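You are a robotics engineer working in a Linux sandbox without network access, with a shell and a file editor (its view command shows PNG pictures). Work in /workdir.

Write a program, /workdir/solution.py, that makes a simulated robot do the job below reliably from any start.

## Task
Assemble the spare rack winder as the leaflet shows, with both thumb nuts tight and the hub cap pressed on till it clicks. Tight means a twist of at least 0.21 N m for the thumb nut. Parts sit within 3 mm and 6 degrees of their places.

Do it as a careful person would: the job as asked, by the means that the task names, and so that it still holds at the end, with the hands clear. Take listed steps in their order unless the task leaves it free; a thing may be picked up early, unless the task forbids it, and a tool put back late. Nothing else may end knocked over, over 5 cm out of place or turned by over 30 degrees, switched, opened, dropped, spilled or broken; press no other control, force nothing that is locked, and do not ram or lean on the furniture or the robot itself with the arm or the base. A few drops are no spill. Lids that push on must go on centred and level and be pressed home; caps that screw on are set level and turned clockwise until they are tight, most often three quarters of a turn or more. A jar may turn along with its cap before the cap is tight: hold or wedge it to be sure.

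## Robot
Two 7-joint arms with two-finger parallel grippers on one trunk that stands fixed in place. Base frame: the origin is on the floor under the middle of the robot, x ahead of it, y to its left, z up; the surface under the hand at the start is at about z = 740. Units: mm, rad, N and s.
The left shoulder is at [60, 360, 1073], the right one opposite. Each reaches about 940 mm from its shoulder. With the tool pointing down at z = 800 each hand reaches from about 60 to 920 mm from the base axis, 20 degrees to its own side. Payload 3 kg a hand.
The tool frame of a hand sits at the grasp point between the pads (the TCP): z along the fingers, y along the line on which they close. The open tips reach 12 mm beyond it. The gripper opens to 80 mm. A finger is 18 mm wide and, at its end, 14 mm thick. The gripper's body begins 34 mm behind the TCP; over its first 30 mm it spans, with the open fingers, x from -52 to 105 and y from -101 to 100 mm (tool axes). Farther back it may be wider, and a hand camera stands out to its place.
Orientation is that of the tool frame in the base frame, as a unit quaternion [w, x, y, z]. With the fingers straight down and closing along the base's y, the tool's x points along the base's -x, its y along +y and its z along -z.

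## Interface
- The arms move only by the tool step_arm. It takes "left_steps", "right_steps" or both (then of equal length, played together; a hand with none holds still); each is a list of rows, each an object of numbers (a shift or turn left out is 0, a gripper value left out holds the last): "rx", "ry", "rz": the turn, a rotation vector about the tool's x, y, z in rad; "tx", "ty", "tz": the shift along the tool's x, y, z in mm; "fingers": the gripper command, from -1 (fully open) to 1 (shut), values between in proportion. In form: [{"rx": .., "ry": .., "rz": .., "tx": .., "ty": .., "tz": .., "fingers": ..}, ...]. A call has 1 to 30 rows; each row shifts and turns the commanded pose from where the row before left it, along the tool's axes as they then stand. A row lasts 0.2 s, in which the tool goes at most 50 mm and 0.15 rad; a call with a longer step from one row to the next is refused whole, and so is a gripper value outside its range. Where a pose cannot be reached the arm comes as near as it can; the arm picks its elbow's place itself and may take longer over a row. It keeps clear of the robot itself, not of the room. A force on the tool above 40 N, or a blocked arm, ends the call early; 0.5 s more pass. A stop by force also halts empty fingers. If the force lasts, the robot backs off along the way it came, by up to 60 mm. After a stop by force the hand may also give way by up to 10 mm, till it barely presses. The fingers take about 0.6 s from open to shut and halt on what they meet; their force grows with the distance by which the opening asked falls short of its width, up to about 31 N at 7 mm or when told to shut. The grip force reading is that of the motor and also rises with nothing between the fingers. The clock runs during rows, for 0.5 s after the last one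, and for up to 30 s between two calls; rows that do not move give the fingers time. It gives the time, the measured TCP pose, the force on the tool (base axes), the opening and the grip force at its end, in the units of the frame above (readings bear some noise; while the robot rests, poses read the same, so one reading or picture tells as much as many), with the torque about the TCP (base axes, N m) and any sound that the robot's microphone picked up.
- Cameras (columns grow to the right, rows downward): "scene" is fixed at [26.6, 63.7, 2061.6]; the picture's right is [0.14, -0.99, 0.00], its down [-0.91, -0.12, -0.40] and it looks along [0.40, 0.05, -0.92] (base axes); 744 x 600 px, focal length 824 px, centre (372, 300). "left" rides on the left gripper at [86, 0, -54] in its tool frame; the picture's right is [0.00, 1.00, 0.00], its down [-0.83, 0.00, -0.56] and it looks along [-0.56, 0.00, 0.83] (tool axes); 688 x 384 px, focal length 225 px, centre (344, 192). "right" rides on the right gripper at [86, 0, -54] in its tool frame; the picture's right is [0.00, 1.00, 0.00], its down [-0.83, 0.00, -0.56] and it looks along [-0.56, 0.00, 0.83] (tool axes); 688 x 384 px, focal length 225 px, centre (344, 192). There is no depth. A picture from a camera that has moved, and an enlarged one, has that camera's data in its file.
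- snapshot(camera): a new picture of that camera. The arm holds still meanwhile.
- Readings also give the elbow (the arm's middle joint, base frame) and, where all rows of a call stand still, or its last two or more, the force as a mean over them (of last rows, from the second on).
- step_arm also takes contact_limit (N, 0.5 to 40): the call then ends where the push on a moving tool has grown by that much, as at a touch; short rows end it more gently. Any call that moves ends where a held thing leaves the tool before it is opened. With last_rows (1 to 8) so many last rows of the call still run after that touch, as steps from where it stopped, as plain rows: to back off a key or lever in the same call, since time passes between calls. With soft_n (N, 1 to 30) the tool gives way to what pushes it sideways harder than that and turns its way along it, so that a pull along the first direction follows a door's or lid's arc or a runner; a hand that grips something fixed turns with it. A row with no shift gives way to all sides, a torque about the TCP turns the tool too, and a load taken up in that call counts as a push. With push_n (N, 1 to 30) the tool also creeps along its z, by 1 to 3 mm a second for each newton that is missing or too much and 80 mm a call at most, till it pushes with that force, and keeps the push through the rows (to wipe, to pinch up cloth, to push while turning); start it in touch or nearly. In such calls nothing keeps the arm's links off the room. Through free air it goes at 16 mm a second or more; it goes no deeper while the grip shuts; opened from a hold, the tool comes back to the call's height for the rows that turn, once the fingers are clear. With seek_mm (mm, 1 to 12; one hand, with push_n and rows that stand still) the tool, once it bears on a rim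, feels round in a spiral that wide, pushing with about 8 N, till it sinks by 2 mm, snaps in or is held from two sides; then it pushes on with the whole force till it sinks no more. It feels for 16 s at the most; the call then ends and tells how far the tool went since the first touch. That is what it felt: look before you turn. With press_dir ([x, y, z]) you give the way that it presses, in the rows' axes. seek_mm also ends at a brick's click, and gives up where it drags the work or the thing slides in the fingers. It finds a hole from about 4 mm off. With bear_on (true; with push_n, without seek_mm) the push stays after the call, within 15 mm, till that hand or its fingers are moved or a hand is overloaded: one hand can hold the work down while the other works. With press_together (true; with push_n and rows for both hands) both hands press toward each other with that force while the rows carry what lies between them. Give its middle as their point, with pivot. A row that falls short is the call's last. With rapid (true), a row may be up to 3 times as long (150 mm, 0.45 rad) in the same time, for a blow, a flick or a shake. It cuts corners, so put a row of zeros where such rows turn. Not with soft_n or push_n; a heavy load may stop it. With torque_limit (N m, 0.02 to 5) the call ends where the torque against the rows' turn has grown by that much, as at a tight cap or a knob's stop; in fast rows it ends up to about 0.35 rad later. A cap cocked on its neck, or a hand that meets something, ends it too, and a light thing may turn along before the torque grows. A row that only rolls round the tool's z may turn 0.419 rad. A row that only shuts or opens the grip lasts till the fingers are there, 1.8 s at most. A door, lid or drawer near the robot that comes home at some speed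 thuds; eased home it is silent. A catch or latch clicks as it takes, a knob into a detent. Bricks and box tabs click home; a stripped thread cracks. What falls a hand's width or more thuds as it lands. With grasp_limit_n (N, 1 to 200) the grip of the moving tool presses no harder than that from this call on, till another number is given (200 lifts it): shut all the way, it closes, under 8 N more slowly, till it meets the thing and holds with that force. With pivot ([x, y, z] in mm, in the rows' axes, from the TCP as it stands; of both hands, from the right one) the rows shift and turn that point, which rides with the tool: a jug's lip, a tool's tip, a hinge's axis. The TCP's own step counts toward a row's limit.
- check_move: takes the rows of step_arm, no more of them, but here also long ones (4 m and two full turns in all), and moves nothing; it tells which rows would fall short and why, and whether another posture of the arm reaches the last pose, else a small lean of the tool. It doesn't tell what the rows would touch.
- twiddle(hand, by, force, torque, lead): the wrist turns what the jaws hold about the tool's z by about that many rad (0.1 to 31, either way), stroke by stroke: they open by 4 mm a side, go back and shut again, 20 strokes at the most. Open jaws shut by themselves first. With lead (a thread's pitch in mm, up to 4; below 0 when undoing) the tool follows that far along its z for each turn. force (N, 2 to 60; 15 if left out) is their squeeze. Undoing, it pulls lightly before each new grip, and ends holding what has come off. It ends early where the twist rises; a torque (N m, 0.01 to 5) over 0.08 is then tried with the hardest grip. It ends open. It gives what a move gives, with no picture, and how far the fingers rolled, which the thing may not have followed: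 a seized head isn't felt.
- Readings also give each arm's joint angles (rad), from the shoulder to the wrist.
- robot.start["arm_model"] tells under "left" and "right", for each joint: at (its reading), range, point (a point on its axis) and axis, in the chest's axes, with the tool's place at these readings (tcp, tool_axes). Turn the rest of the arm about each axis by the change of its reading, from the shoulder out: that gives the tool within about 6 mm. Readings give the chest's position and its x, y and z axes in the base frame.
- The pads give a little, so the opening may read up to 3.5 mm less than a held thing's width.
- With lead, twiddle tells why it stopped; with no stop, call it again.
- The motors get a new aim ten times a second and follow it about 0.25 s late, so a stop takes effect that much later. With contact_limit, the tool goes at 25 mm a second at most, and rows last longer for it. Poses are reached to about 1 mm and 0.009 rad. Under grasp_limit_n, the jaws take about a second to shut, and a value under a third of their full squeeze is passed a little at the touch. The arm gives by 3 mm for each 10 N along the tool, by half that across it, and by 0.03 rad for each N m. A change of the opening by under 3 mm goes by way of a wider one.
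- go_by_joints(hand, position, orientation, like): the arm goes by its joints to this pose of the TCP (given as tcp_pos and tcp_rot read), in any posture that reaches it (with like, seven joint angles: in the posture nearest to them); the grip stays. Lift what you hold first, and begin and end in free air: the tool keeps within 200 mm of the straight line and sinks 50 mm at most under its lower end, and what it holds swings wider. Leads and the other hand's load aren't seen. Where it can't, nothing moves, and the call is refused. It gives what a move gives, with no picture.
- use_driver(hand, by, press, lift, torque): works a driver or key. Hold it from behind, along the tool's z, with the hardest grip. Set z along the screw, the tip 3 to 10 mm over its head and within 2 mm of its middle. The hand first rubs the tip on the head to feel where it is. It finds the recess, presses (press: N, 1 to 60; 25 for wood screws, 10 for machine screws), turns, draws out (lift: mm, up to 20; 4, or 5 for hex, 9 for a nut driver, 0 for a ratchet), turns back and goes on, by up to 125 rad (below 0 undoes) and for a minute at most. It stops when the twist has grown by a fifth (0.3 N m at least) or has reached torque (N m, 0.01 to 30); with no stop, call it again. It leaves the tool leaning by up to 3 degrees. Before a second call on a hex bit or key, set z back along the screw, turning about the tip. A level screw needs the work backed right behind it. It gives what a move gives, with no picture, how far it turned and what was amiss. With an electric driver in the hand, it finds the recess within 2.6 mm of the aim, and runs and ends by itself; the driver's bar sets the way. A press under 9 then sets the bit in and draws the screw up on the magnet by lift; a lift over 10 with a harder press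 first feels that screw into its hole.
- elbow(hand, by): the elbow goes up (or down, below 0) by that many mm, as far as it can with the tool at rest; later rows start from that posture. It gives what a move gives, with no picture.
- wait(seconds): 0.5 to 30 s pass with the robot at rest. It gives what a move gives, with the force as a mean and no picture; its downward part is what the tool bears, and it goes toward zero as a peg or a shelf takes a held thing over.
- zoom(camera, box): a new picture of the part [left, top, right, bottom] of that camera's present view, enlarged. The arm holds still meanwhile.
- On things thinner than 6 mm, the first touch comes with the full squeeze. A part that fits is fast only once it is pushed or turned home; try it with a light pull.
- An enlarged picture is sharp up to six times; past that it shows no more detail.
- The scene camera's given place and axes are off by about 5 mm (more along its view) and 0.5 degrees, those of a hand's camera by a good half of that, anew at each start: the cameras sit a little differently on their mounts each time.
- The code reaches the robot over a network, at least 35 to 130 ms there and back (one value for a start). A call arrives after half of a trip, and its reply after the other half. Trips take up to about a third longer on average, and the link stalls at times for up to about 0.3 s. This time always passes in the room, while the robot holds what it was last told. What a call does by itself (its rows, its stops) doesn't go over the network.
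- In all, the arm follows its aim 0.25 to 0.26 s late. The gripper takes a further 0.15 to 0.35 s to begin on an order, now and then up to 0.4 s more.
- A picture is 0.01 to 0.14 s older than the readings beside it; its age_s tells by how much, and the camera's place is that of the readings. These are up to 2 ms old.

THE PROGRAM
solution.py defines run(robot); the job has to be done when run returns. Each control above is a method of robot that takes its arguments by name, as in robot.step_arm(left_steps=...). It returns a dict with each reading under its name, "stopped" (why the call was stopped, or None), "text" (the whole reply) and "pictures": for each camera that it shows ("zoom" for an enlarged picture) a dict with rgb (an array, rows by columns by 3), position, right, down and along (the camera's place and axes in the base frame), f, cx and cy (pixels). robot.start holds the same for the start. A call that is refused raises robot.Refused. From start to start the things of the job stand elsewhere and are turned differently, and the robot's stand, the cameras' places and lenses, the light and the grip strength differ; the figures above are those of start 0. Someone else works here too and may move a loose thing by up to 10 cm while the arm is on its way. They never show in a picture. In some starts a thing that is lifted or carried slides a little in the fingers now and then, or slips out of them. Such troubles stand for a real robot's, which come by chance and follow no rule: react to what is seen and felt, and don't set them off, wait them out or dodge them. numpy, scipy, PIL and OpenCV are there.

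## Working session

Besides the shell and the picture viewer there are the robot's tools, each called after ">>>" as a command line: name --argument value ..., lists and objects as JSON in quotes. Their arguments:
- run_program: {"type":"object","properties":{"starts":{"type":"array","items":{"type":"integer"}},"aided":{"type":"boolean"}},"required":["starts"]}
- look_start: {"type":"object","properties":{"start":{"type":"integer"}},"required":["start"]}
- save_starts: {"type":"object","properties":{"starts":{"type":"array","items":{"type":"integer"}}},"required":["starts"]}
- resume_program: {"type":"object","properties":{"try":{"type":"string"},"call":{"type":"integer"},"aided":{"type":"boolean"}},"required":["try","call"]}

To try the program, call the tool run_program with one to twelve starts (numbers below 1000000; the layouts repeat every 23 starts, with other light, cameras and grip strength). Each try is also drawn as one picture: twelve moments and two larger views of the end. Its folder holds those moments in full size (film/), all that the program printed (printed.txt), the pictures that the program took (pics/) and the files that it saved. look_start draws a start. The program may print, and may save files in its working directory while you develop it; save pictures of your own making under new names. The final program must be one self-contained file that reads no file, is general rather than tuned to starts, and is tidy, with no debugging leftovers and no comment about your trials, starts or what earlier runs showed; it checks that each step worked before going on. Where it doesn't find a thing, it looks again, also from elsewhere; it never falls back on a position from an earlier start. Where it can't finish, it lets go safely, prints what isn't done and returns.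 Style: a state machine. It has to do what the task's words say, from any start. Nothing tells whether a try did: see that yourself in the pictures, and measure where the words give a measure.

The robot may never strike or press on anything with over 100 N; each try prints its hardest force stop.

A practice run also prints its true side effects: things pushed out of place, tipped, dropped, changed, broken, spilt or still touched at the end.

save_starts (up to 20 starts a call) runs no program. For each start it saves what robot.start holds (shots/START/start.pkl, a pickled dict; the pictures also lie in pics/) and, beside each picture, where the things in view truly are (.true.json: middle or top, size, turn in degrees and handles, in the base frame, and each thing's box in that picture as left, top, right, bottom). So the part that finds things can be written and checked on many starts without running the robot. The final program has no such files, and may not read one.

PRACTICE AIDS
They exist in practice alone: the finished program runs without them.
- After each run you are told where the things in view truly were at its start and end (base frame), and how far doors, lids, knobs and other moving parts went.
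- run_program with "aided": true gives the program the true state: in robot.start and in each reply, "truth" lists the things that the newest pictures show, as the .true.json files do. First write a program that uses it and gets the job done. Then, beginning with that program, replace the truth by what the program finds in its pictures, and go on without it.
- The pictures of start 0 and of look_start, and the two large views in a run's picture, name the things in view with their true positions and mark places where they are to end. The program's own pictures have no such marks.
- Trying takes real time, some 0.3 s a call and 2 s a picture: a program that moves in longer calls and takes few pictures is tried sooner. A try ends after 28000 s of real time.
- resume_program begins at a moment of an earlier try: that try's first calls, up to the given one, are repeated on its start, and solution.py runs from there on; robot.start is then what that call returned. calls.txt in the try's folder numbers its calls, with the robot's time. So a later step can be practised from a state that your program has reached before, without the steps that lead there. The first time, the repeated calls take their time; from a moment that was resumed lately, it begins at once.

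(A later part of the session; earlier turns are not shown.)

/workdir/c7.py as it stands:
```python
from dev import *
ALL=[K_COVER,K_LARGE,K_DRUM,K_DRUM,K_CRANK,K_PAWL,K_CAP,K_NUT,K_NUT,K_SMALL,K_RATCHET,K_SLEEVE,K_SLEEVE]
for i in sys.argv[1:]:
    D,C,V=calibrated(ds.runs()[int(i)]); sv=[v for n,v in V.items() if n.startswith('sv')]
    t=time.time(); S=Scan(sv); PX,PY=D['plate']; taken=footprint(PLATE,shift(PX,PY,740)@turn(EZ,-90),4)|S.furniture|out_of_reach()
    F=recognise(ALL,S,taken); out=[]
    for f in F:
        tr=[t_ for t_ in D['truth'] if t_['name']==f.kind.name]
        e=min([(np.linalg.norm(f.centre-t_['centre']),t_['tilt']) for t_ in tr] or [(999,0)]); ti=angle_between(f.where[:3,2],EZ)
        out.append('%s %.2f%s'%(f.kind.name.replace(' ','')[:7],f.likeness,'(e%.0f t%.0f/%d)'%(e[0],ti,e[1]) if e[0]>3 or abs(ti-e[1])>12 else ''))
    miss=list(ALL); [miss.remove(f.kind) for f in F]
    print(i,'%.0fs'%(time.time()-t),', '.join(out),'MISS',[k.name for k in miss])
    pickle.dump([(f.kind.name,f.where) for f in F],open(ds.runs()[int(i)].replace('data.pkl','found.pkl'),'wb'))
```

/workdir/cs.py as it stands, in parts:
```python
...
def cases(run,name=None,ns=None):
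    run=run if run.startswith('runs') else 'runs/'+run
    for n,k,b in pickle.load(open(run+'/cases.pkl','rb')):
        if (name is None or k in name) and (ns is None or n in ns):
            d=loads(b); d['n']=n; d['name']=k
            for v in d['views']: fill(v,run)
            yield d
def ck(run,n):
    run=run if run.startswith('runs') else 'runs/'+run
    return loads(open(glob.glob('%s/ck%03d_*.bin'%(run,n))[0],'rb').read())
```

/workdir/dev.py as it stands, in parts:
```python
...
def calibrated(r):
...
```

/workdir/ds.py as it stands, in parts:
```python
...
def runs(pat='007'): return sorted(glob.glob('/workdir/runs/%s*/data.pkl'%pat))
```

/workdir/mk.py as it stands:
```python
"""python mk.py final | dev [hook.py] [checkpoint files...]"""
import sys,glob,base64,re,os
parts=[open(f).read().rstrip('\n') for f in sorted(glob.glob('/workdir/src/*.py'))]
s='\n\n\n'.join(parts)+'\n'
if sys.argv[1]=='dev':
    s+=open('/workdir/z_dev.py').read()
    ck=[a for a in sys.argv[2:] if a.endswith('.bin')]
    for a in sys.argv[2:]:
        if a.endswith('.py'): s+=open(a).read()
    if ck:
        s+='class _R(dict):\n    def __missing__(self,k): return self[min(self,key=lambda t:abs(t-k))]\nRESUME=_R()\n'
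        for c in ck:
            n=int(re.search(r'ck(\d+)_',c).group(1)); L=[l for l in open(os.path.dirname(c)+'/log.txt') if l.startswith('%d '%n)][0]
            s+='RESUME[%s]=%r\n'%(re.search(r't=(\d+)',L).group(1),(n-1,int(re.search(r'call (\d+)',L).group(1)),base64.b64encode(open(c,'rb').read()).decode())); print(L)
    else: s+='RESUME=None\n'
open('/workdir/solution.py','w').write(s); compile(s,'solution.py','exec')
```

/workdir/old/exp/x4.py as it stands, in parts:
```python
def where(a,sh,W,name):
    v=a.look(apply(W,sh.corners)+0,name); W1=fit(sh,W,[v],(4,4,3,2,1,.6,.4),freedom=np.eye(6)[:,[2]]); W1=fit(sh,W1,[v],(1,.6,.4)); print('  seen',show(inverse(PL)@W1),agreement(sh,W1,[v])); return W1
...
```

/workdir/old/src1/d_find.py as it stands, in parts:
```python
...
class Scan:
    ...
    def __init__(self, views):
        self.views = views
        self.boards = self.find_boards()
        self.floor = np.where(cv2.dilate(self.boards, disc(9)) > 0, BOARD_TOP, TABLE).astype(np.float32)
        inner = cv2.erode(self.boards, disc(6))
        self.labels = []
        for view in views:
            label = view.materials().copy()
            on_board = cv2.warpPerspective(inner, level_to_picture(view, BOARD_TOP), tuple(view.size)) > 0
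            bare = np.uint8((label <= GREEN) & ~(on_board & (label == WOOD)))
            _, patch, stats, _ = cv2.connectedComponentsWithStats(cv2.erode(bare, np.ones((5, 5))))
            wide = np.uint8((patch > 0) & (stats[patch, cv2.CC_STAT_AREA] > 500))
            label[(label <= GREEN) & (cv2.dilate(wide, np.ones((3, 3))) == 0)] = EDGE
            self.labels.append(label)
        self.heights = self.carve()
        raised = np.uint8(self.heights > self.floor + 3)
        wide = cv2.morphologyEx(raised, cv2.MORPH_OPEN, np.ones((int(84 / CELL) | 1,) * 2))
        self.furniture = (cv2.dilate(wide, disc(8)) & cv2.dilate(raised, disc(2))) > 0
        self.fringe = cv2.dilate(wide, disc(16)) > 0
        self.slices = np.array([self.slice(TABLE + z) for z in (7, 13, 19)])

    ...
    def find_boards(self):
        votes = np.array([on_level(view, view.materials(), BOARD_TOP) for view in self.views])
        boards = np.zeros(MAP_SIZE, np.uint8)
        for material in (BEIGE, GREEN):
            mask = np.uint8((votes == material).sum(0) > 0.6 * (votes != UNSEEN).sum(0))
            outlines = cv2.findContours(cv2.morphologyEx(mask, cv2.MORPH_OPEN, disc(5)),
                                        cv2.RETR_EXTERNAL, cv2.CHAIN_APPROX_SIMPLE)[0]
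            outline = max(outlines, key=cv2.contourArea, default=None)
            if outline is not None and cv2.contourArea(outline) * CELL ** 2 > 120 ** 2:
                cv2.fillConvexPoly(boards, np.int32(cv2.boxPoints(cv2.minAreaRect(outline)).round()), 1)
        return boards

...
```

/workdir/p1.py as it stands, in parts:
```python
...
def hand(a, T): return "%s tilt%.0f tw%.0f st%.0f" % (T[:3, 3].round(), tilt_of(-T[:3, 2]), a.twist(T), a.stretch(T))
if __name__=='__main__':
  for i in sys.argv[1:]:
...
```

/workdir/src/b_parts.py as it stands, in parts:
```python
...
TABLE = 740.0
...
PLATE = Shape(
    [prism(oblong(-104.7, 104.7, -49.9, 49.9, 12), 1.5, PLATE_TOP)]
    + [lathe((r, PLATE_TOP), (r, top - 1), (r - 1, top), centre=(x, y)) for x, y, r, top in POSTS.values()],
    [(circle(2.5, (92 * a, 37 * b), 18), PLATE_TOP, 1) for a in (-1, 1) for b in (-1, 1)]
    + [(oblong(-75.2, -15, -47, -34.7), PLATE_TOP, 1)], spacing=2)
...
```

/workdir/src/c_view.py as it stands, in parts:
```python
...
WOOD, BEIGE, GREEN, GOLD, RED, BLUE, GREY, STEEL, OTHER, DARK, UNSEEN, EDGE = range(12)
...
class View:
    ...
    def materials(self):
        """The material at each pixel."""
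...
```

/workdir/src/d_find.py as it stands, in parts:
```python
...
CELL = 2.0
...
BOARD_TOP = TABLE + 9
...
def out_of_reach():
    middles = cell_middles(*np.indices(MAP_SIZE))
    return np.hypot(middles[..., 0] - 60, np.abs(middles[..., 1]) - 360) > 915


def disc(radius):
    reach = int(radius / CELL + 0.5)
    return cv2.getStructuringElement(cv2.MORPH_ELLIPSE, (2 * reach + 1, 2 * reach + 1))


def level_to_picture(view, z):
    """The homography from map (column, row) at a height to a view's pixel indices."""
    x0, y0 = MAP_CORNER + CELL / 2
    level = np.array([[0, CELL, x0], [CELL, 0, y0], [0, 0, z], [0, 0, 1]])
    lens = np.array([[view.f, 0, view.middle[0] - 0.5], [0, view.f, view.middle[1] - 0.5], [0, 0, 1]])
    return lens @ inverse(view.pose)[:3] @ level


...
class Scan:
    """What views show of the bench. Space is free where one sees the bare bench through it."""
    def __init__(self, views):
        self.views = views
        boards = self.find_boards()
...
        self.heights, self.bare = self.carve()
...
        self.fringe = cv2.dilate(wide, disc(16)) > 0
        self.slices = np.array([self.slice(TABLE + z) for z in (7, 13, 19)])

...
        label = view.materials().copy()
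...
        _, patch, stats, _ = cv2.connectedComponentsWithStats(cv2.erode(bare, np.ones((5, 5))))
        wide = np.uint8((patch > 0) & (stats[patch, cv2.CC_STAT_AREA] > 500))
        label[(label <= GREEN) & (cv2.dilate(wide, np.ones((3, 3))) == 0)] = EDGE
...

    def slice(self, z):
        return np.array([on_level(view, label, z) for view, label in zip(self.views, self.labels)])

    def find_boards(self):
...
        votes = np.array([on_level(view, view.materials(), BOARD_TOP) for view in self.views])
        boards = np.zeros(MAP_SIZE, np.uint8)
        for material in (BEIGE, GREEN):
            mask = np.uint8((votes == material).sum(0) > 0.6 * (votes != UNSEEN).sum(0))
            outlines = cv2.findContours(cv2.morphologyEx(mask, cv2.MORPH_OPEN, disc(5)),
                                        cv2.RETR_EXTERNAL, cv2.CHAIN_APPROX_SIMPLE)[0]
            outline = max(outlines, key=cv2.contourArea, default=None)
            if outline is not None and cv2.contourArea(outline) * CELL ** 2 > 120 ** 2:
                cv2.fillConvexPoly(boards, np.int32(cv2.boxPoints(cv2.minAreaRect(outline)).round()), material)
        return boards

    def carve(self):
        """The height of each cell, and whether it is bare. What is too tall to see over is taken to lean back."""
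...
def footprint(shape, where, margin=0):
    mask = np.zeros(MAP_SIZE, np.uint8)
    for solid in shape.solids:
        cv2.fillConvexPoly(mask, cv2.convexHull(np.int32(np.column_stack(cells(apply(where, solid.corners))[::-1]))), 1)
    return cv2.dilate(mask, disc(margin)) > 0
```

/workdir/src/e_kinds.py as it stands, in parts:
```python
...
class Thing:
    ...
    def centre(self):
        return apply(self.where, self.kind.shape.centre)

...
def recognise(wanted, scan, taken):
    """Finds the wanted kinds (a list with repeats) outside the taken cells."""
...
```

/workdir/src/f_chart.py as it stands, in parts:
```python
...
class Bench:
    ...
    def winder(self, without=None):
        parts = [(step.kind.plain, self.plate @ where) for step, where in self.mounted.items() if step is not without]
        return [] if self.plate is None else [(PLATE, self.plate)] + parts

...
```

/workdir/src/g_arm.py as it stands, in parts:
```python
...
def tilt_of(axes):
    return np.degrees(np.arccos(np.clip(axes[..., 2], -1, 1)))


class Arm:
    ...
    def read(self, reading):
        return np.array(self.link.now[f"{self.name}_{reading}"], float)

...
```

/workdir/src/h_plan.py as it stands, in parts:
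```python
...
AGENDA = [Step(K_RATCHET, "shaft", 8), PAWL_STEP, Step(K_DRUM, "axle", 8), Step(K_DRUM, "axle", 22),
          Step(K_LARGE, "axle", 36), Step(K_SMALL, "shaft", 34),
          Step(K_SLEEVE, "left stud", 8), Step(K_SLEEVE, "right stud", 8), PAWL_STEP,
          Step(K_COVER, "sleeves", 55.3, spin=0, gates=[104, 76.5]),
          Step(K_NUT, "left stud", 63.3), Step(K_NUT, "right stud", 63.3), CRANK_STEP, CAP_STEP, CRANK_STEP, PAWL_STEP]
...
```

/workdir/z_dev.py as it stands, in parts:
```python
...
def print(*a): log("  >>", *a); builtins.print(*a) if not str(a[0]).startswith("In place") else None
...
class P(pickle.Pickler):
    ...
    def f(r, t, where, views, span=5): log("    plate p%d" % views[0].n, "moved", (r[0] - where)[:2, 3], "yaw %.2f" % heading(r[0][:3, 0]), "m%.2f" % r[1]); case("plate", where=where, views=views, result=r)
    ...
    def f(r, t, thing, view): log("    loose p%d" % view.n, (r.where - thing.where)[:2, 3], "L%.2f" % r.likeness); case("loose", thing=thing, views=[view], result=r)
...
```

View /workdir/v/a.png

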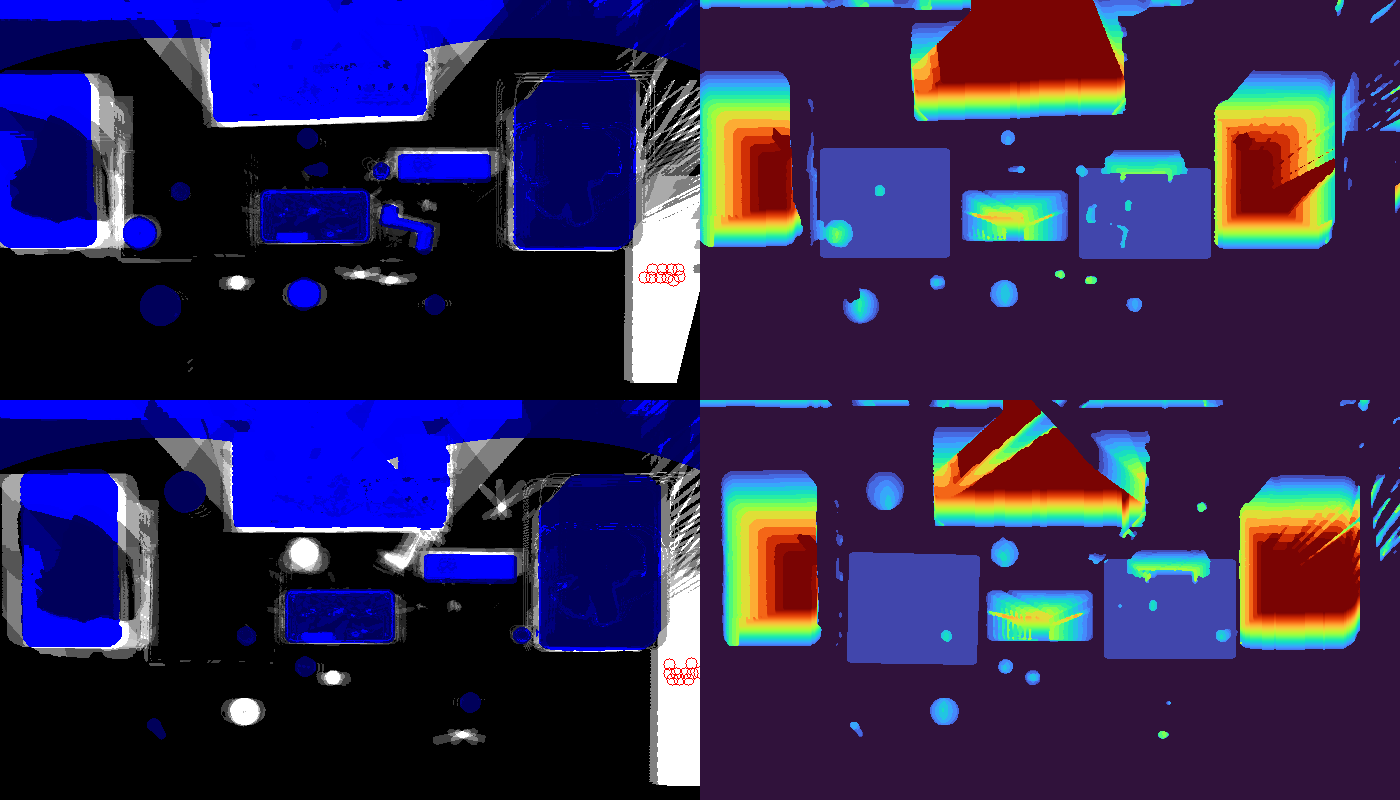

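```bash
cd /workdir && export OMP_NUM_THREADS=1 && python - <<'E'
def sub(f,a,b,n=1):
    s=open(f).read(); assert a in s,(f,a); open(f,'w').write(s.replace(a,b))
F='src/d_find.py'
sub(F,'''        self.boards = self.find_boards()
        self.floor = np.where(cv2.dilate(self.boards, disc(6)) > 0, BOARD_TOP, TABLE).astype(np.float32)
        inner = cv2.erode(self.boards, disc(6))
        self.labels = []
        for view in views:
            label = view.materials().copy()
            on_board = cv2.warpPerspective(inner, level_to_picture(view, BOARD_TOP), tuple(view.size)) > 0
            bare = np.uint8((label <= GREEN) & ~(on_board & (label == WOOD)))
            _, patch, stats, _ = cv2.connectedComponentsWithStats(cv2.erode(bare, np.ones((5, 5))))
            wide = np.uint8((patch > 0) & (stats[patch, cv2.CC_STAT_AREA] > 500))
            label[(label <= GREEN) & (cv2.dilate(wide, np.ones((3, 3))) == 0)] = EDGE
            self.labels.append(label)
        self.heights, self.bare = self.carve()
        raised = np.uint8(self.heights > self.floor + 3)
        wide = cv2.morphologyEx(raised, cv2.MORPH_OPEN, np.ones((int(84 / CELL) | 1,) * 2))
        self.furniture = (cv2.dilate(wide, disc(8)) & cv2.dilate(raised, disc(2))) > 0
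''','''        boards = self.find_boards()
        self.floor = np.where(cv2.dilate(boards, disc(6)) > 0, BOARD_TOP, TABLE).astype(np.float32)
        rims = cv2.morphologyEx(boards, cv2.MORPH_GRADIENT, disc(10)) > 0
        self.labels = [self.label(view, np.where(rims, EDGE, boards).astype(np.uint8)) for view in views]
        self.heights, self.bare = self.carve()
        covered = np.uint8(~self.bare)
        wide = cv2.morphologyEx(covered, cv2.MORPH_OPEN, np.ones((int(84 / CELL) | 1,) * 2))
        self.furniture = (cv2.dilate(wide, disc(8)) & cv2.dilate(covered, disc(2))) > 0
''')
sub(F,'''    def slice(self, z):''','''    @staticmethod
    def label(view, surface):
        """The view's materials. Those of the bench count only in wide patches where the surface has them."""
        label = view.materials().copy()
        due = cv2.warpPerspective(surface, level_to_picture(view, BOARD_TOP), tuple(view.size), flags=cv2.INTER_NEAREST)
        bare = np.uint8((label <= GREEN) & ((label == due) | (due == EDGE)))
        _, patch, stats, _ = cv2.connectedComponentsWithStats(cv2.erode(bare, np.ones((5, 5))))
        wide = np.uint8((patch > 0) & (stats[patch, cv2.CC_STAT_AREA] > 500))
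        label[(label <= GREEN) & (cv2.dilate(wide, np.ones((3, 3))) == 0)] = EDGE
        return label

    def slice(self, z):''')
sub(F,'''.round()), 1)
        return boards''','''.round()), material)
        return boards''')
sub(F,'''    def find_boards(self):
''','''    def find_boards(self):
        """A map of the bench's material: wood, or that of a parts board."""
''')
E
cat > s1.py <<'E'
from cs import *
def surveys():
    for r in sorted(glob.glob('runs/017*')): yield r,next(cases(r,['survey']))['views']
    for r in ds.runs():
        D,C,V=calibrated(r); yield r,[v for n,v in V.items() if n.startswith('sv')]
if __name__=='__main__':
    ims=[]
    for r,V in surveys():
        S=Scan(V); im=cv2.applyColorMap(np.uint8(np.clip((S.heights-740)*2,0,255)),cv2.COLORMAP_TURBO)
        im[(cv2.morphologyEx(np.uint8(S.furniture),cv2.MORPH_GRADIENT,np.ones((3,3)))>0)]=255
        im=im[::-1,::-1].copy(); cv2.putText(im,r[5:17],(300,390),0,0.6,(255,255,255),2); ims.append(cv2.resize(im,None,fx=.7,fy=.7,interpolation=cv2.INTER_AREA))
    cv2.imwrite('v/a.png',np.vstack([np.hstack(ims[i:i+4]) for i in range(0,16,4)]))
E
python s1.py
```

```text
(no output)
```

View /workdir/v/a.png

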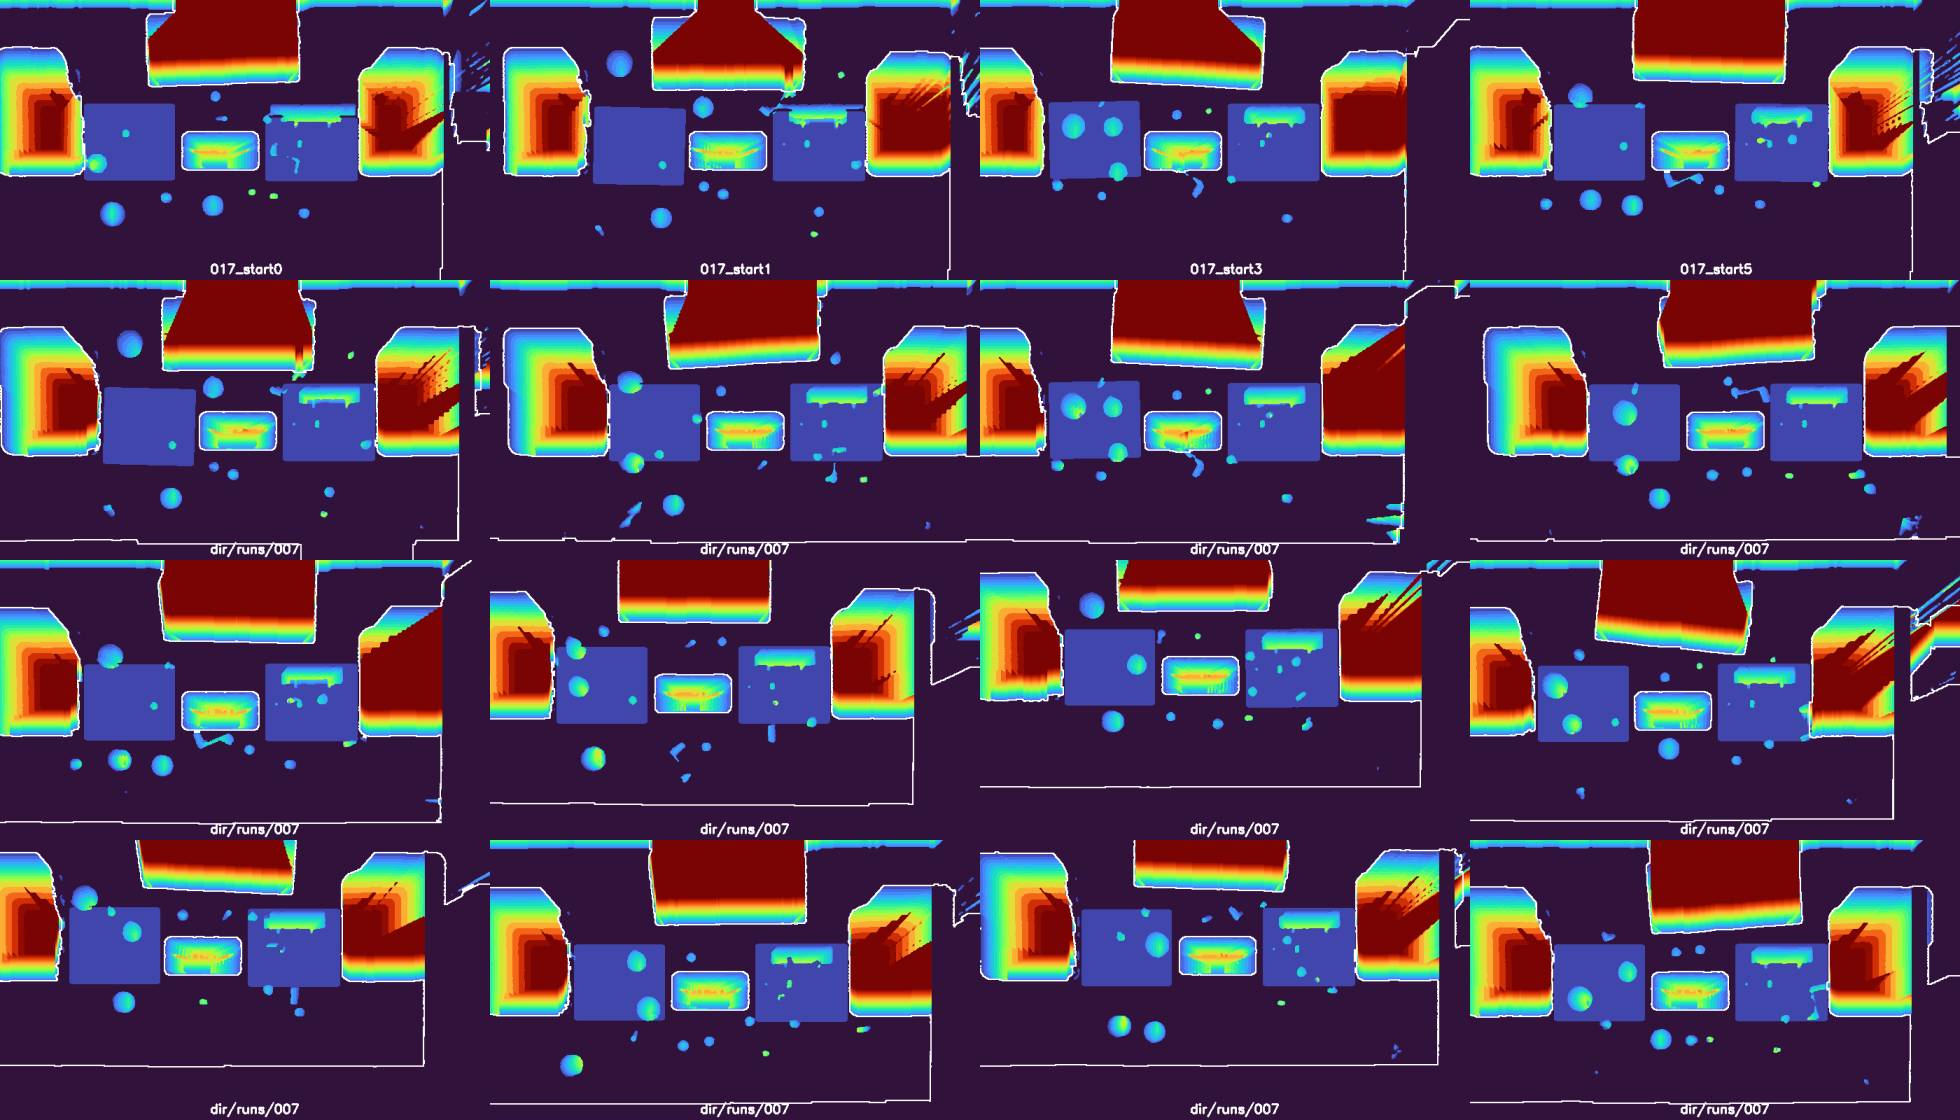

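```bash
cd /workdir && export OMP_NUM_THREADS=1 && cat > s2.py <<'E'
from cs import *
ALL=[s.kind for s in set(AGENDA)]
def line(F,t,wanted=ALL):
    miss=list(wanted); [miss.remove(f.kind) for f in F]
    return '%.0fs '%t+', '.join('%s %s t%.0f %.2f'%(f.kind.name.split()[-1],f.centre[:2].round().astype(int),tilt_of(f.where[:3,2]),f.likeness) for f in F if f.likeness<1.0 or 12<tilt_of(f.where[:3,2]))+' MISS %s'%[k.name for k in miss]
if __name__=='__main__':
  for r in sys.argv[1:]:
    for d in itertools.islice(cases(r,['survey']),3):
        t=time.time(); S=Scan(d['views']); job,_=ck(r,d['n']); b=job.bench
        taken=S.furniture & ~footprint(PLATE,b.plate,10)|out_of_reach()
        for shape,where in b.winder(): taken|=footprint(shape,where,4)
        print(r,d['n'],line(recognise(d['wanted'],S,taken),time.time()-t,d['wanted']),flush=True)
E
(python s2.py 017_start0 017_start1 017_start3 017_start5 > v/s2a.txt 2>&1 &) ; python c7.py 0 1 2 3 4 5 6 7 8 9 10 11; cat v/s2a.txt
```

```text
0 12s coverpl 1.10, largege 1.09, wiredru 1.24, wiredru 1.31, pawl 1.18, hubcap 1.30, thumbnu 1.30, thumbnu 1.20, smallge 0.98, ratchet 1.01, spacers 1.23, spacers 1.07, crankha 0.80 MISS []
1 12s coverpl 1.14, largege 0.90(e1 t1/16), wiredru 1.27, wiredru 1.29, pawl 1.15, hubcap 1.20, thumbnu 1.19, thumbnu 1.28, smallge 0.86, ratchet 0.87, spacers 0.99, spacers 1.20, crankha 0.75(e4 t88/92) MISS []
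2 13s coverpl 1.07, largege 1.08, wiredru 1.33, wiredru 1.20, pawl 1.08, hubcap 1.25, thumbnu 1.26, thumbnu 1.25, smallge 0.94, ratchet 0.93, spacers 0.91, spacers 1.16, crankha 0.74 MISS []
3 14s coverpl 1.13, largege 1.06, wiredru 1.15, wiredru 1.21, pawl 1.10, thumbnu 1.30, thumbnu 1.28, smallge 0.95, ratchet 1.01, spacers 1.09, spacers 1.20, crankha 0.88, hubcap 0.73(e9 t168/146) MISS []
4 13s coverpl 1.09, largege 0.94, wiredru 1.32, wiredru 1.34, pawl 1.05, hubcap 1.19, thumbnu 1.23, thumbnu 1.26, smallge 1.04, ratchet 1.02, spacers 1.08, spacers 1.08, crankha 0.95 MISS []
5 20s coverpl 1.15, largege 0.94, wiredru 1.25, wiredru 1.32, pawl 1.11, hubcap 1.09, thumbnu 1.25, thumbnu 1.23, smallge 0.97, ratchet 0.92, spacers 1.21, crankha 0.95, spacers 1.16 MISS []
6 15s coverpl 1.12, largege 1.15, wiredru 1.26, wiredru 1.27, hubcap 1.21, thumbnu 1.26, thumbnu 1.26, smallge 0.93, ratchet 1.01, spacers 1.20, spacers 1.17, crankha 0.88, pawl 1.12 MISS []
7 16s coverpl 1.13, largege 1.05, wiredru 1.34, wiredru 1.29, pawl 1.14, hubcap 1.17, thumbnu 1.24, smallge 0.92(e444 t10/0), ratchet 0.95, spacers 1.05, spacers 0.93, crankha 0.78, thumbnu 1.06(e192 t8/0) MISS []
8 55s coverpl 1.16, largege 1.09, wiredru 1.33, wiredru 1.31, pawl 1.12, hubcap 1.21, thumbnu 1.27, thumbnu 1.23, smallge 0.95, ratchet 0.99, spacers 1.22, spacers 1.20, crankha 0.99 MISS []
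9 47s coverpl 1.03, largege 1.07, wiredru 1.32, wiredru 1.25, pawl 1.15, hubcap 0.96(e4 t17/88), thumbnu 1.28, thumbnu 1.28, smallge 1.00, ratchet 1.05, spacers 1.14(e3 t4/0), spacers 1.19, crankha 0.84 MISS []
10 15s coverpl 1.09(e7 t3/0), largege 1.02, wiredru 1.34, wiredru 1.32, pawl 1.06, hubcap 1.22, thumbnu 1.29, smallge 1.06, ratchet 0.90, spacers 1.18, spacers 1.14, crankha 0.95, thumbnu 0.85 MISS []
11 16s coverpl 1.08, largege 1.01, wiredru 1.31, wiredru 1.33, hubcap 1.16, thumbnu 1.28, thumbnu 1.27, ratchet 0.94, spacers 1.13, spacers 1.19, crankha 1.01, pawl 1.07, smallge 0.88 MISS []
017_start0 3 14s gear [439 378] t2 0.93, handle [ 591 -113] t93 0.98 MISS []
017_start0 5 15s gear [438 379] t0 0.96, handle [ 592 -108] t93 0.71 MISS []
017_start0 7 15s gear [437 378] t1 0.95, handle [ 592 -113] t90 0.87 MISS []
017_start1 3 69s gear [578 207] t2 0.98, handle [ 760 -120] t97 0.64 MISS []
017_start1 5 15s gear [577 207] t1 0.95, wheel [495  33] t1 0.99, handle [ 757 -120] t97 0.83 MISS []
017_start1 7 16s gear [577 207] t4 0.91, wheel [495  33] t2 1.00, handle [ 757 -120] t98 0.88 MISS []
017_start3 3 16s pawl [756 354] t9 0.98, wheel [519 479] t3 1.00, handle [538 105] t92 0.86 MISS []
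017_start3 5 16s gear [490 353] t8 0.99, handle [537 105] t88 0.80 MISS []
017_start3 7 16s handle [538 105] t90 0.88 MISS []
017_start5 3 18s gear [774 383] t1 0.96, handle [541  90] t87 0.99 MISS []
017_start5 5 17s handle [540  93] t85 0.96 MISS []
017_start5 7 19s handle [541  91] t84 1.03 MISS []
```

```bash
cd /workdir; ls runs/017_start0 | grep -v '^ck' ; ls runs/017_start0/film | head -20; du -sh runs; df -h /workdir | tail -1; python mk.py dev
```

```text
calls.txt
cases.pkl
film
film.png
log.txt
pics
printed.txt
solution.py
00_0s.png
01_33s.png
02_63s.png
03_85s.png
04_146s.png
05_218s.png
06_296s.png
07_378s.png
08_472s.png
09_554s.png
10_718s.png
11_917s.png
737M	runs
/dev/vda        252G  2.3G   79G   3% /
```

>>> run_program --starts '[0,1,2,3,5,6]'

```text
start 0: the program ran to its end; ended at 1069 s after 605 calls; force stops 0; side effects: none; picture: runs/018_start0/film.png
truly, at the start (base frame, mm): wire drum middle [583.0, 420.0, 756.0], turned -90.0 degrees; wire drum middle [462.0, 91.0, 747.0], turned -70.0 degrees; large gear middle [438.0, 378.0, 749.0], turned 172.0 degrees; ratchet wheel middle [485.0, 225.0, 753.0], turned -115.0 degrees; small gear middle [667.0, 339.0, 759.0], turned 50.0 degrees; pawl middle [710.0, 68.0, 750.0], turned -88.0 degrees; spacer sleeve middle [500.0, -20.0, 764.0], turned 40.0 degrees; spacer sleeve middle [489.0, -82.0, 764.0], turned -28.0 degrees; cover plate middle [713.0, -190.0, 761.0], turned -90.0 degrees; crank handle middle [590.0, -113.0, 758.0], turned -101.0 degrees; thumb nut middle [773.0, 84.0, 747.0], turned 169.0 degrees; thumb nut middle [440.0, -170.0, 747.0], turned -66.0 degrees; hub cap middle [707.0, -63.0, 757.0], turned 68.0 degrees; beige parts board middle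 [643.0, -190.0, 755.0], turned -90.0 degrees; green parts board middle [643.0, 330.0, 744.0], turned -90.0 degrees; winder wall plate middle [618.0, 70.0, 792.0], turned -90.0 degrees
truly, at the end (base frame, mm): wire drum middle [616.0, 91.0, 755.0], turned 32.0 degrees; wire drum middle [617.0, 92.0, 769.0], turned -115.0 degrees; large gear middle [616.0, 92.0, 785.0], turned 158.0 degrees; ratchet wheel middle [617.0, 47.0, 761.0], turned -122.0 degrees; small gear middle [617.0, 47.0, 784.0], turned 18.0 degrees; pawl middle [590.0, 32.0, 758.0], turned -109.0 degrees; spacer sleeve middle [616.0, 144.0, 772.0], turned 74.0 degrees; spacer sleeve middle [617.0, 0.0, 772.0], turned 32.0 degrees; cover plate middle [617.0, 72.0, 799.0], turned -90.0 degrees; crank handle middle [642.0, 15.0, 837.0], turned -51.0 degrees; thumb nut middle [616.0, 144.0, 811.0], turned 150.0 degrees; thumb nut middle [617.0, 0.0, 811.0], turned -77.0 degrees; hub cap middle [617.0, 47.0, 842.0], turned 145.0 degrees; red t-shirt middle [690.0, 574.0, 776.0]; yellow t-shirt middle [706.0, -434.0, 776.0]; white wash tub middle [698.0, 578.0, 762.0], turned 90.0 degrees
end: states 154 calls 605 real 1820 cpu 242

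start 1: the program ran to its end; ended at 1942 s after 1496 calls; force stops 0; side effects: none; picture: runs/018_start1/film.png
truly, at the start (base frame, mm): wire drum middle [426.0, 211.0, 747.0], turned 41.0 degrees; wire drum middle [743.0, 90.0, 747.0], turned -104.0 degrees; large gear middle [865.0, 330.0, 749.0], turned -20.0 degrees; ratchet wheel middle [494.0, 33.0, 753.0], turned 166.0 degrees; small gear middle [577.0, 207.0, 759.0], turned -5.0 degrees; pawl middle [391.0, 385.0, 750.0], turned 36.0 degrees; spacer sleeve middle [380.0, -226.0, 764.0], turned -119.0 degrees; spacer sleeve middle [835.0, -303.0, 764.0], turned -142.0 degrees; cover plate middle [713.0, -240.0, 761.0], turned -90.0 degrees; crank handle middle [756.0, -120.0, 755.0], turned 148.0 degrees; thumb nut middle [444.0, -241.0, 747.0], turned -98.0 degrees; thumb nut middle [516.0, 89.0, 747.0], turned 17.0 degrees; hub cap middle [579.0, -344.0, 757.0], turned 46.0 degrees; beige parts board middle [643.0, -240.0, 755.0], turned -90.0 degrees; green parts board middle [632.0, 274.0, 744.0], turned -91.0 degrees; winder wall plate middle [618.0, 20.0, 792.0], turned -90.0 degrees
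truly, at the end (base frame, mm): wire drum middle [619.0, 42.0, 755.0], turned 22.0 degrees; wire drum middle [619.0, 42.0, 769.0], turned -151.0 degrees; large gear middle [619.0, 42.0, 785.0], turned -20.0 degrees; ratchet wheel middle [618.0, -3.0, 761.0], turned 150.0 degrees; small gear middle [618.0, -2.0, 784.0], turned -37.0 degrees; pawl middle [591.0, -16.0, 758.0], turned -110.0 degrees; spacer sleeve middle [622.0, 94.0, 772.0], turned -89.0 degrees; spacer sleeve middle [616.0, -50.0, 772.0], turned -108.0 degrees; cover plate middle [618.0, 23.0, 799.0], turned -93.0 degrees; crank handle middle [756.0, -121.0, 755.0], turned 147.0 degrees; thumb nut middle [444.0, -241.0, 747.0], turned -98.0 degrees; thumb nut middle [621.0, 94.0, 811.0], turned -25.0 degrees; hub cap middle [579.0, -344.0, 757.0], turned 46.0 degrees; red t-shirt middle [690.0, 524.0, 776.0]; yellow t-shirt middle [706.0, -484.0, 776.0]; white wash tub middle [698.0, 528.0, 762.0], turned 90.0 degrees
Not done: thumb nut on the left stud.
Not done: thumb nut on the right stud.
Not done: crank handle on the shaft.
Not done: hub cap on the shaft.
end: states 190 calls 1496 real 5061 cpu 239

start 2: the program ran to its end; ended at 565 s after 203 calls; force stops 0; side effects: none; picture: runs/018_start2/film.png
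truly, at the start (base frame, mm): wire drum middle [527.0, 287.0, 754.0], turned -46.0 degrees; wire drum middle [406.0, 176.0, 747.0], turned -83.0 degrees; large gear middle [756.0, 298.0, 758.0], turned 134.0 degrees; ratchet wheel middle [652.0, 111.0, 762.0], turned -20.0 degrees; small gear middle [552.0, 214.0, 759.0], turned 153.0 degrees; pawl middle [520.0, -77.0, 750.0], turned -46.0 degrees; spacer sleeve middle [723.0, -402.0, 773.0], turned 116.0 degrees; spacer sleeve middle [479.0, -368.0, 764.0], turned 11.0 degrees; cover plate middle [713.0, -290.0, 761.0], turned -90.0 degrees; crank handle middle [522.0, -291.0, 754.0], turned 5.0 degrees; thumb nut middle [731.0, 40.0, 747.0], turned 145.0 degrees; thumb nut middle [823.0, -288.0, 747.0], turned 163.0 degrees; hub cap middle [545.0, -237.0, 757.0], turned -11.0 degrees; beige parts board middle [643.0, -290.0, 755.0], turned -90.0 degrees; green parts board middle [643.0, 230.0, 744.0], turned -90.0 degrees; yellow t-shirt middle [706.0, -534.0, 776.0]
truly, at the end (base frame, mm): wire drum middle [527.0, 287.0, 754.0], turned -46.0 degrees; wire drum middle [406.0, 176.0, 747.0], turned -83.0 degrees; large gear middle [756.0, 298.0, 758.0], turned 134.0 degrees; ratchet wheel middle [618.0, -54.0, 761.0], turned -30.0 degrees; small gear middle [552.0, 214.0, 759.0], turned 153.0 degrees; pawl middle [520.0, -77.0, 750.0], turned -46.0 degrees; spacer sleeve middle [723.0, -402.0, 773.0], turned 116.0 degrees; spacer sleeve middle [479.0, -368.0, 764.0], turned 11.0 degrees; cover plate middle [713.0, -290.0, 761.0], turned -90.0 degrees; crank handle middle [522.0, -291.0, 754.0], turned 5.0 degrees; thumb nut middle [731.0, 40.0, 747.0], turned 145.0 degrees; thumb nut middle [823.0,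 -288.0, 747.0], turned 163.0 degrees; hub cap middle [545.0, -237.0, 757.0], turned -11.0 degrees; red t-shirt middle [690.0, 474.0, 776.0]; yellow t-shirt middle [706.0, -534.0, 776.0]; blue wash tub middle [698.0, -538.0, 762.0], turned 90.0 degrees
The ratchet wheel on the shaft does not show.
plan: there is no way to take the ratchet wheel
The ratchet wheel is not where it seemed to be.
The ratchet wheel is not where it seemed to be.
Not done: ratchet wheel on the shaft.
Not done: pawl on the pin.
Not done: wire drum on the axle.
Not done: wire drum on the axle.
Not done: large gear on the axle.
Not done: small gear on the shaft.
Not done: spacer sleeve on the left stud.
Not done: spacer sleeve on the right stud.
Not done: cover plate on the sleeves.
Not done: thumb nut on the left stud.
Not done: thumb nut on the right stud.
Not done: crank handle on the shaft.
Not done: hub cap on the shaft.
end: states 28 calls 203 real 985 cpu 326

start 3: the program ran to its end; ended at 1808 s after 1082 calls; force stops 0; side effects: none; picture: runs/018_start3/film.png
truly, at the start (base frame, mm): wire drum middle [686.0, 320.0, 756.0], turned -143.0 degrees; wire drum middle [557.0, 305.0, 756.0], turned 87.0 degrees; large gear middle [687.0, 431.0, 758.0], turned -159.0 degrees; ratchet wheel middle [519.0, 478.0, 753.0], turned 88.0 degrees; small gear middle [489.0, 351.0, 750.0], turned 50.0 degrees; pawl middle [755.0, 353.0, 759.0], turned -36.0 degrees; spacer sleeve middle [662.0, -125.0, 773.0], turned -124.0 degrees; spacer sleeve middle [732.0, 47.0, 764.0], turned 17.0 degrees; cover plate middle [713.0, -140.0, 761.0], turned -90.0 degrees; crank handle middle [537.0, 105.0, 753.0], turned -119.0 degrees; thumb nut middle [721.0, 137.0, 747.0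], turned -61.0 degrees; thumb nut middle [535.0, -18.0, 756.0], turned 58.0 degrees; hub cap middle [425.0, -177.0, 748.0], turned -103.0 degrees; green parts board middle [650.0, 373.0, 744.0], turned -89.0 degrees; beige parts board middle [643.0, -140.0, 755.0], turned -90.0 degrees; winder wall plate middle [618.0, 120.0, 792.0], turned -90.0 degrees
truly, at the end (base frame, mm): wire drum middle [613.0, 144.0, 755.0], turned -155.0 degrees; wire drum middle [613.0, 144.0, 769.0], turned 68.0 degrees; large gear middle [613.0, 144.0, 785.0], turned 77.0 degrees; ratchet wheel middle [612.0, 99.0, 761.0], turned 30.0 degrees; small gear middle [611.0, 99.0, 784.0], turned 27.0 degrees; pawl middle [584.0, 85.0, 758.0], turned -112.0 degrees; spacer sleeve middle [609.0, 51.0, 772.0], turned -134.0 degrees; spacer sleeve middle [615.0, 196.0, 772.0], turned 72.0 degrees; cover plate middle [612.0, 123.0, 799.0], turned -92.0 degrees; crank handle middle [635.0, 66.0, 837.0], turned -54.0 degrees; thumb nut middle [615.0, 196.0, 811.0], turned -76.0 degrees; thumb nut middle [609.0, 52.0, 811.0], turned 31.0 degrees; hub cap middle [611.0, 99.0, 842.0], turned -83.0 degrees; red t-shirt middle [690.0, 624.0, 776.0]; green parts board middle [650.0, 373.0, 744.0], turned -89.0 degrees; yellow t-shirt middle [706.0, -384.0, 776.0]
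The ratchet wheel on the shaft does not show.
The ratchet wheel does not show under the hand.
The ratchet wheel is not where it seemed to be.
end: states 197 calls 1082 real 3590 cpu 412

start 5: the program ran to its end; ended at 1496 s after 795 calls; force stops 0; side effects: none; picture: runs/018_start5/film.png
truly, at the start (base frame, mm): wire drum middle [463.0, 236.0, 747.0], turned -39.0 degrees; wire drum middle [478.0, 355.0, 747.0], turned -41.0 degrees; large gear middle [774.0, 383.0, 755.0], turned 149.0 degrees; ratchet wheel middle [466.0, 483.0, 753.0], turned 137.0 degrees; small gear middle [632.0, 260.0, 759.0], turned 58.0 degrees; pawl middle [746.0, 213.0, 759.0], turned 77.0 degrees; spacer sleeve middle [523.0, -291.0, 764.0], turned 134.0 degrees; spacer sleeve middle [648.0, -129.0, 773.0], turned 36.0 degrees; cover plate middle [713.0, -190.0, 761.0], turned -90.0 degrees; crank handle middle [541.0, 90.0, 750.0], turned 113.0 degrees; thumb nut middle [650.0, -221.0, 756.0], turned -171.0 degrees; thumb nut middle [508.0, -12.0, 747.0], turned 165.0 degrees; hub cap middle [466.0, -129.0, 748.0], turned 73.0 degrees; green parts board middle [643.0, 330.0, 744.0], turned -90.0 degrees; beige parts board middle [643.0, -190.0, 755.0], turned -90.0 degrees; red t-shirt middle [690.0, 574.0, 776.0]
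truly, at the end (base frame, mm): wire drum middle [616.0, 90.0, 769.0], turned -55.0 degrees; wire drum middle [616.0, 90.0, 755.0], turned -69.0 degrees; large gear middle [617.0, 90.0, 785.0], turned 115.0 degrees; ratchet wheel middle [616.0, 45.0, 761.0], turned 60.0 degrees; small gear middle [616.0, 45.0, 784.0], turned 43.0 degrees; pawl middle [589.0, 31.0, 758.0], turned -110.0 degrees; spacer sleeve middle [615.0, -2.0, 772.0], turned 157.0 degrees; spacer sleeve middle [618.0, 143.0, 772.0], turned 34.0 degrees; cover plate middle [616.0, 71.0, 799.0], turned -91.0 degrees; crank handle middle [641.0, 14.0, 837.0], turned -50.0 degrees; thumb nut middle [615.0, -2.0, 811.0], turned -167.0 degrees; thumb nut middle [617.0, 142.0, 811.0], turned 140.0 degrees; hub cap middle [616.0, 45.0, 842.0], turned 82.0 degrees; red t-shirt middle [690.0, 574.0, 776.0]; yellow t-shirt middle [706.0, -434.0, 776.0]; white wash tub middle [698.0, 578.0, 762.0], turned 90.0 degrees
The ratchet wheel on the shaft does not show.
The ratchet wheel does not show under the hand.
The crank handle does not show under the hand.
The crank handle is not where it seemed to be.
The crank handle on the shaft does not show.
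end: states 191 calls 795 real 2472 cpu 381

start 6: the program ran to its end; ended at 514 s after 193 calls; force stops 0; side effects: none; picture: runs/018_start6/film.png
truly, at the start (base frame, mm): wire drum middle [795.0, 453.0, 756.0], turned 120.0 degrees; wire drum middle [687.0, 446.0, 756.0], turned -99.0 degrees; large gear middle [483.0, 406.0, 749.0], turned -51.0 degrees; ratchet wheel middle [846.0, 375.0, 753.0], turned -130.0 degrees; small gear middle [649.0, 292.0, 759.0], turned 121.0 degrees; pawl middle [810.0, 128.0, 750.0], turned -57.0 degrees; spacer sleeve middle [553.0, -104.0, 748.0], turned 92.0 degrees; spacer sleeve middle [641.0, -116.0, 773.0], turned 67.0 degrees; cover plate middle [763.0, -140.0, 761.0], turned -90.0 degrees; crank handle middle [471.0, 148.0, 750.0], turned 40.0 degrees; thumb nut middle [516.0, 82.0, 747.0], turned 14.0 degrees; thumb nut middle [584.0, -217.0, 756.0], turned -82.0 degrees; hub cap middle [817.0, 37.0, 748.0], turned -71.0 degrees; green parts board middle [693.0, 380.0, 744.0], turned -90.0 degrees; winder wall plate middle [668.0, 120.0, 792.0], turned -90.0 degrees; beige parts board middle [693.0, -140.0, 755.0], turned -90.0 degrees
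truly, at the end (base frame, mm): wire drum middle [795.0, 453.0, 756.0], turned 120.0 degrees; wire drum middle [687.0, 446.0, 756.0], turned -99.0 degrees; large gear middle [483.0, 406.0, 749.0], turned -51.0 degrees; ratchet wheel middle [668.0, 95.0, 761.0], turned -141.0 degrees; small gear middle [649.0, 292.0, 759.0], turned 121.0 degrees; pawl middle [810.0, 128.0, 750.0], turned -57.0 degrees; spacer sleeve middle [553.0, -104.0, 748.0], turned 92.0 degrees; spacer sleeve middle [641.0, -116.0, 773.0], turned 67.0 degrees; cover plate middle [763.0, -140.0, 761.0], turned -90.0 degrees; crank handle middle [471.0, 148.0, 750.0], turned 40.0 degrees; thumb nut middle [516.0, 82.0, 747.0], turned 14.0 degrees; thumb nut middle [584.0, -217.0, 756.0], turned -82.0 degrees; hub cap middle [817.0, 37.0, 748.0], turned -71.0 degrees; green parts board middle [693.0, 380.0, 744.0], turned -90.0 degrees; red t-shirt middle [740.0, 624.0, 776.0]
The ratchet wheel on the shaft does not show.
The ratchet wheel is not where it seemed to be.
The ratchet wheel is not where it seemed to be.
Not done: ratchet wheel on the shaft.
Not done: pawl on the pin.
Not done: wire drum on the axle.
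Not done: wire drum on the axle.
Not done: large gear on the axle.
Not done: small gear on the shaft.
Not done: spacer sleeve on the left stud.
Not done: spacer sleeve on the right stud.
Not done: cover plate on the sleeves.
Not done: thumb nut on the left stud.
Not done: thumb nut on the right stud.
Not done: crank handle on the shaft.
Not done: hub cap on the shaft.
end: states 24 calls 193 real 835 cpu 216
```

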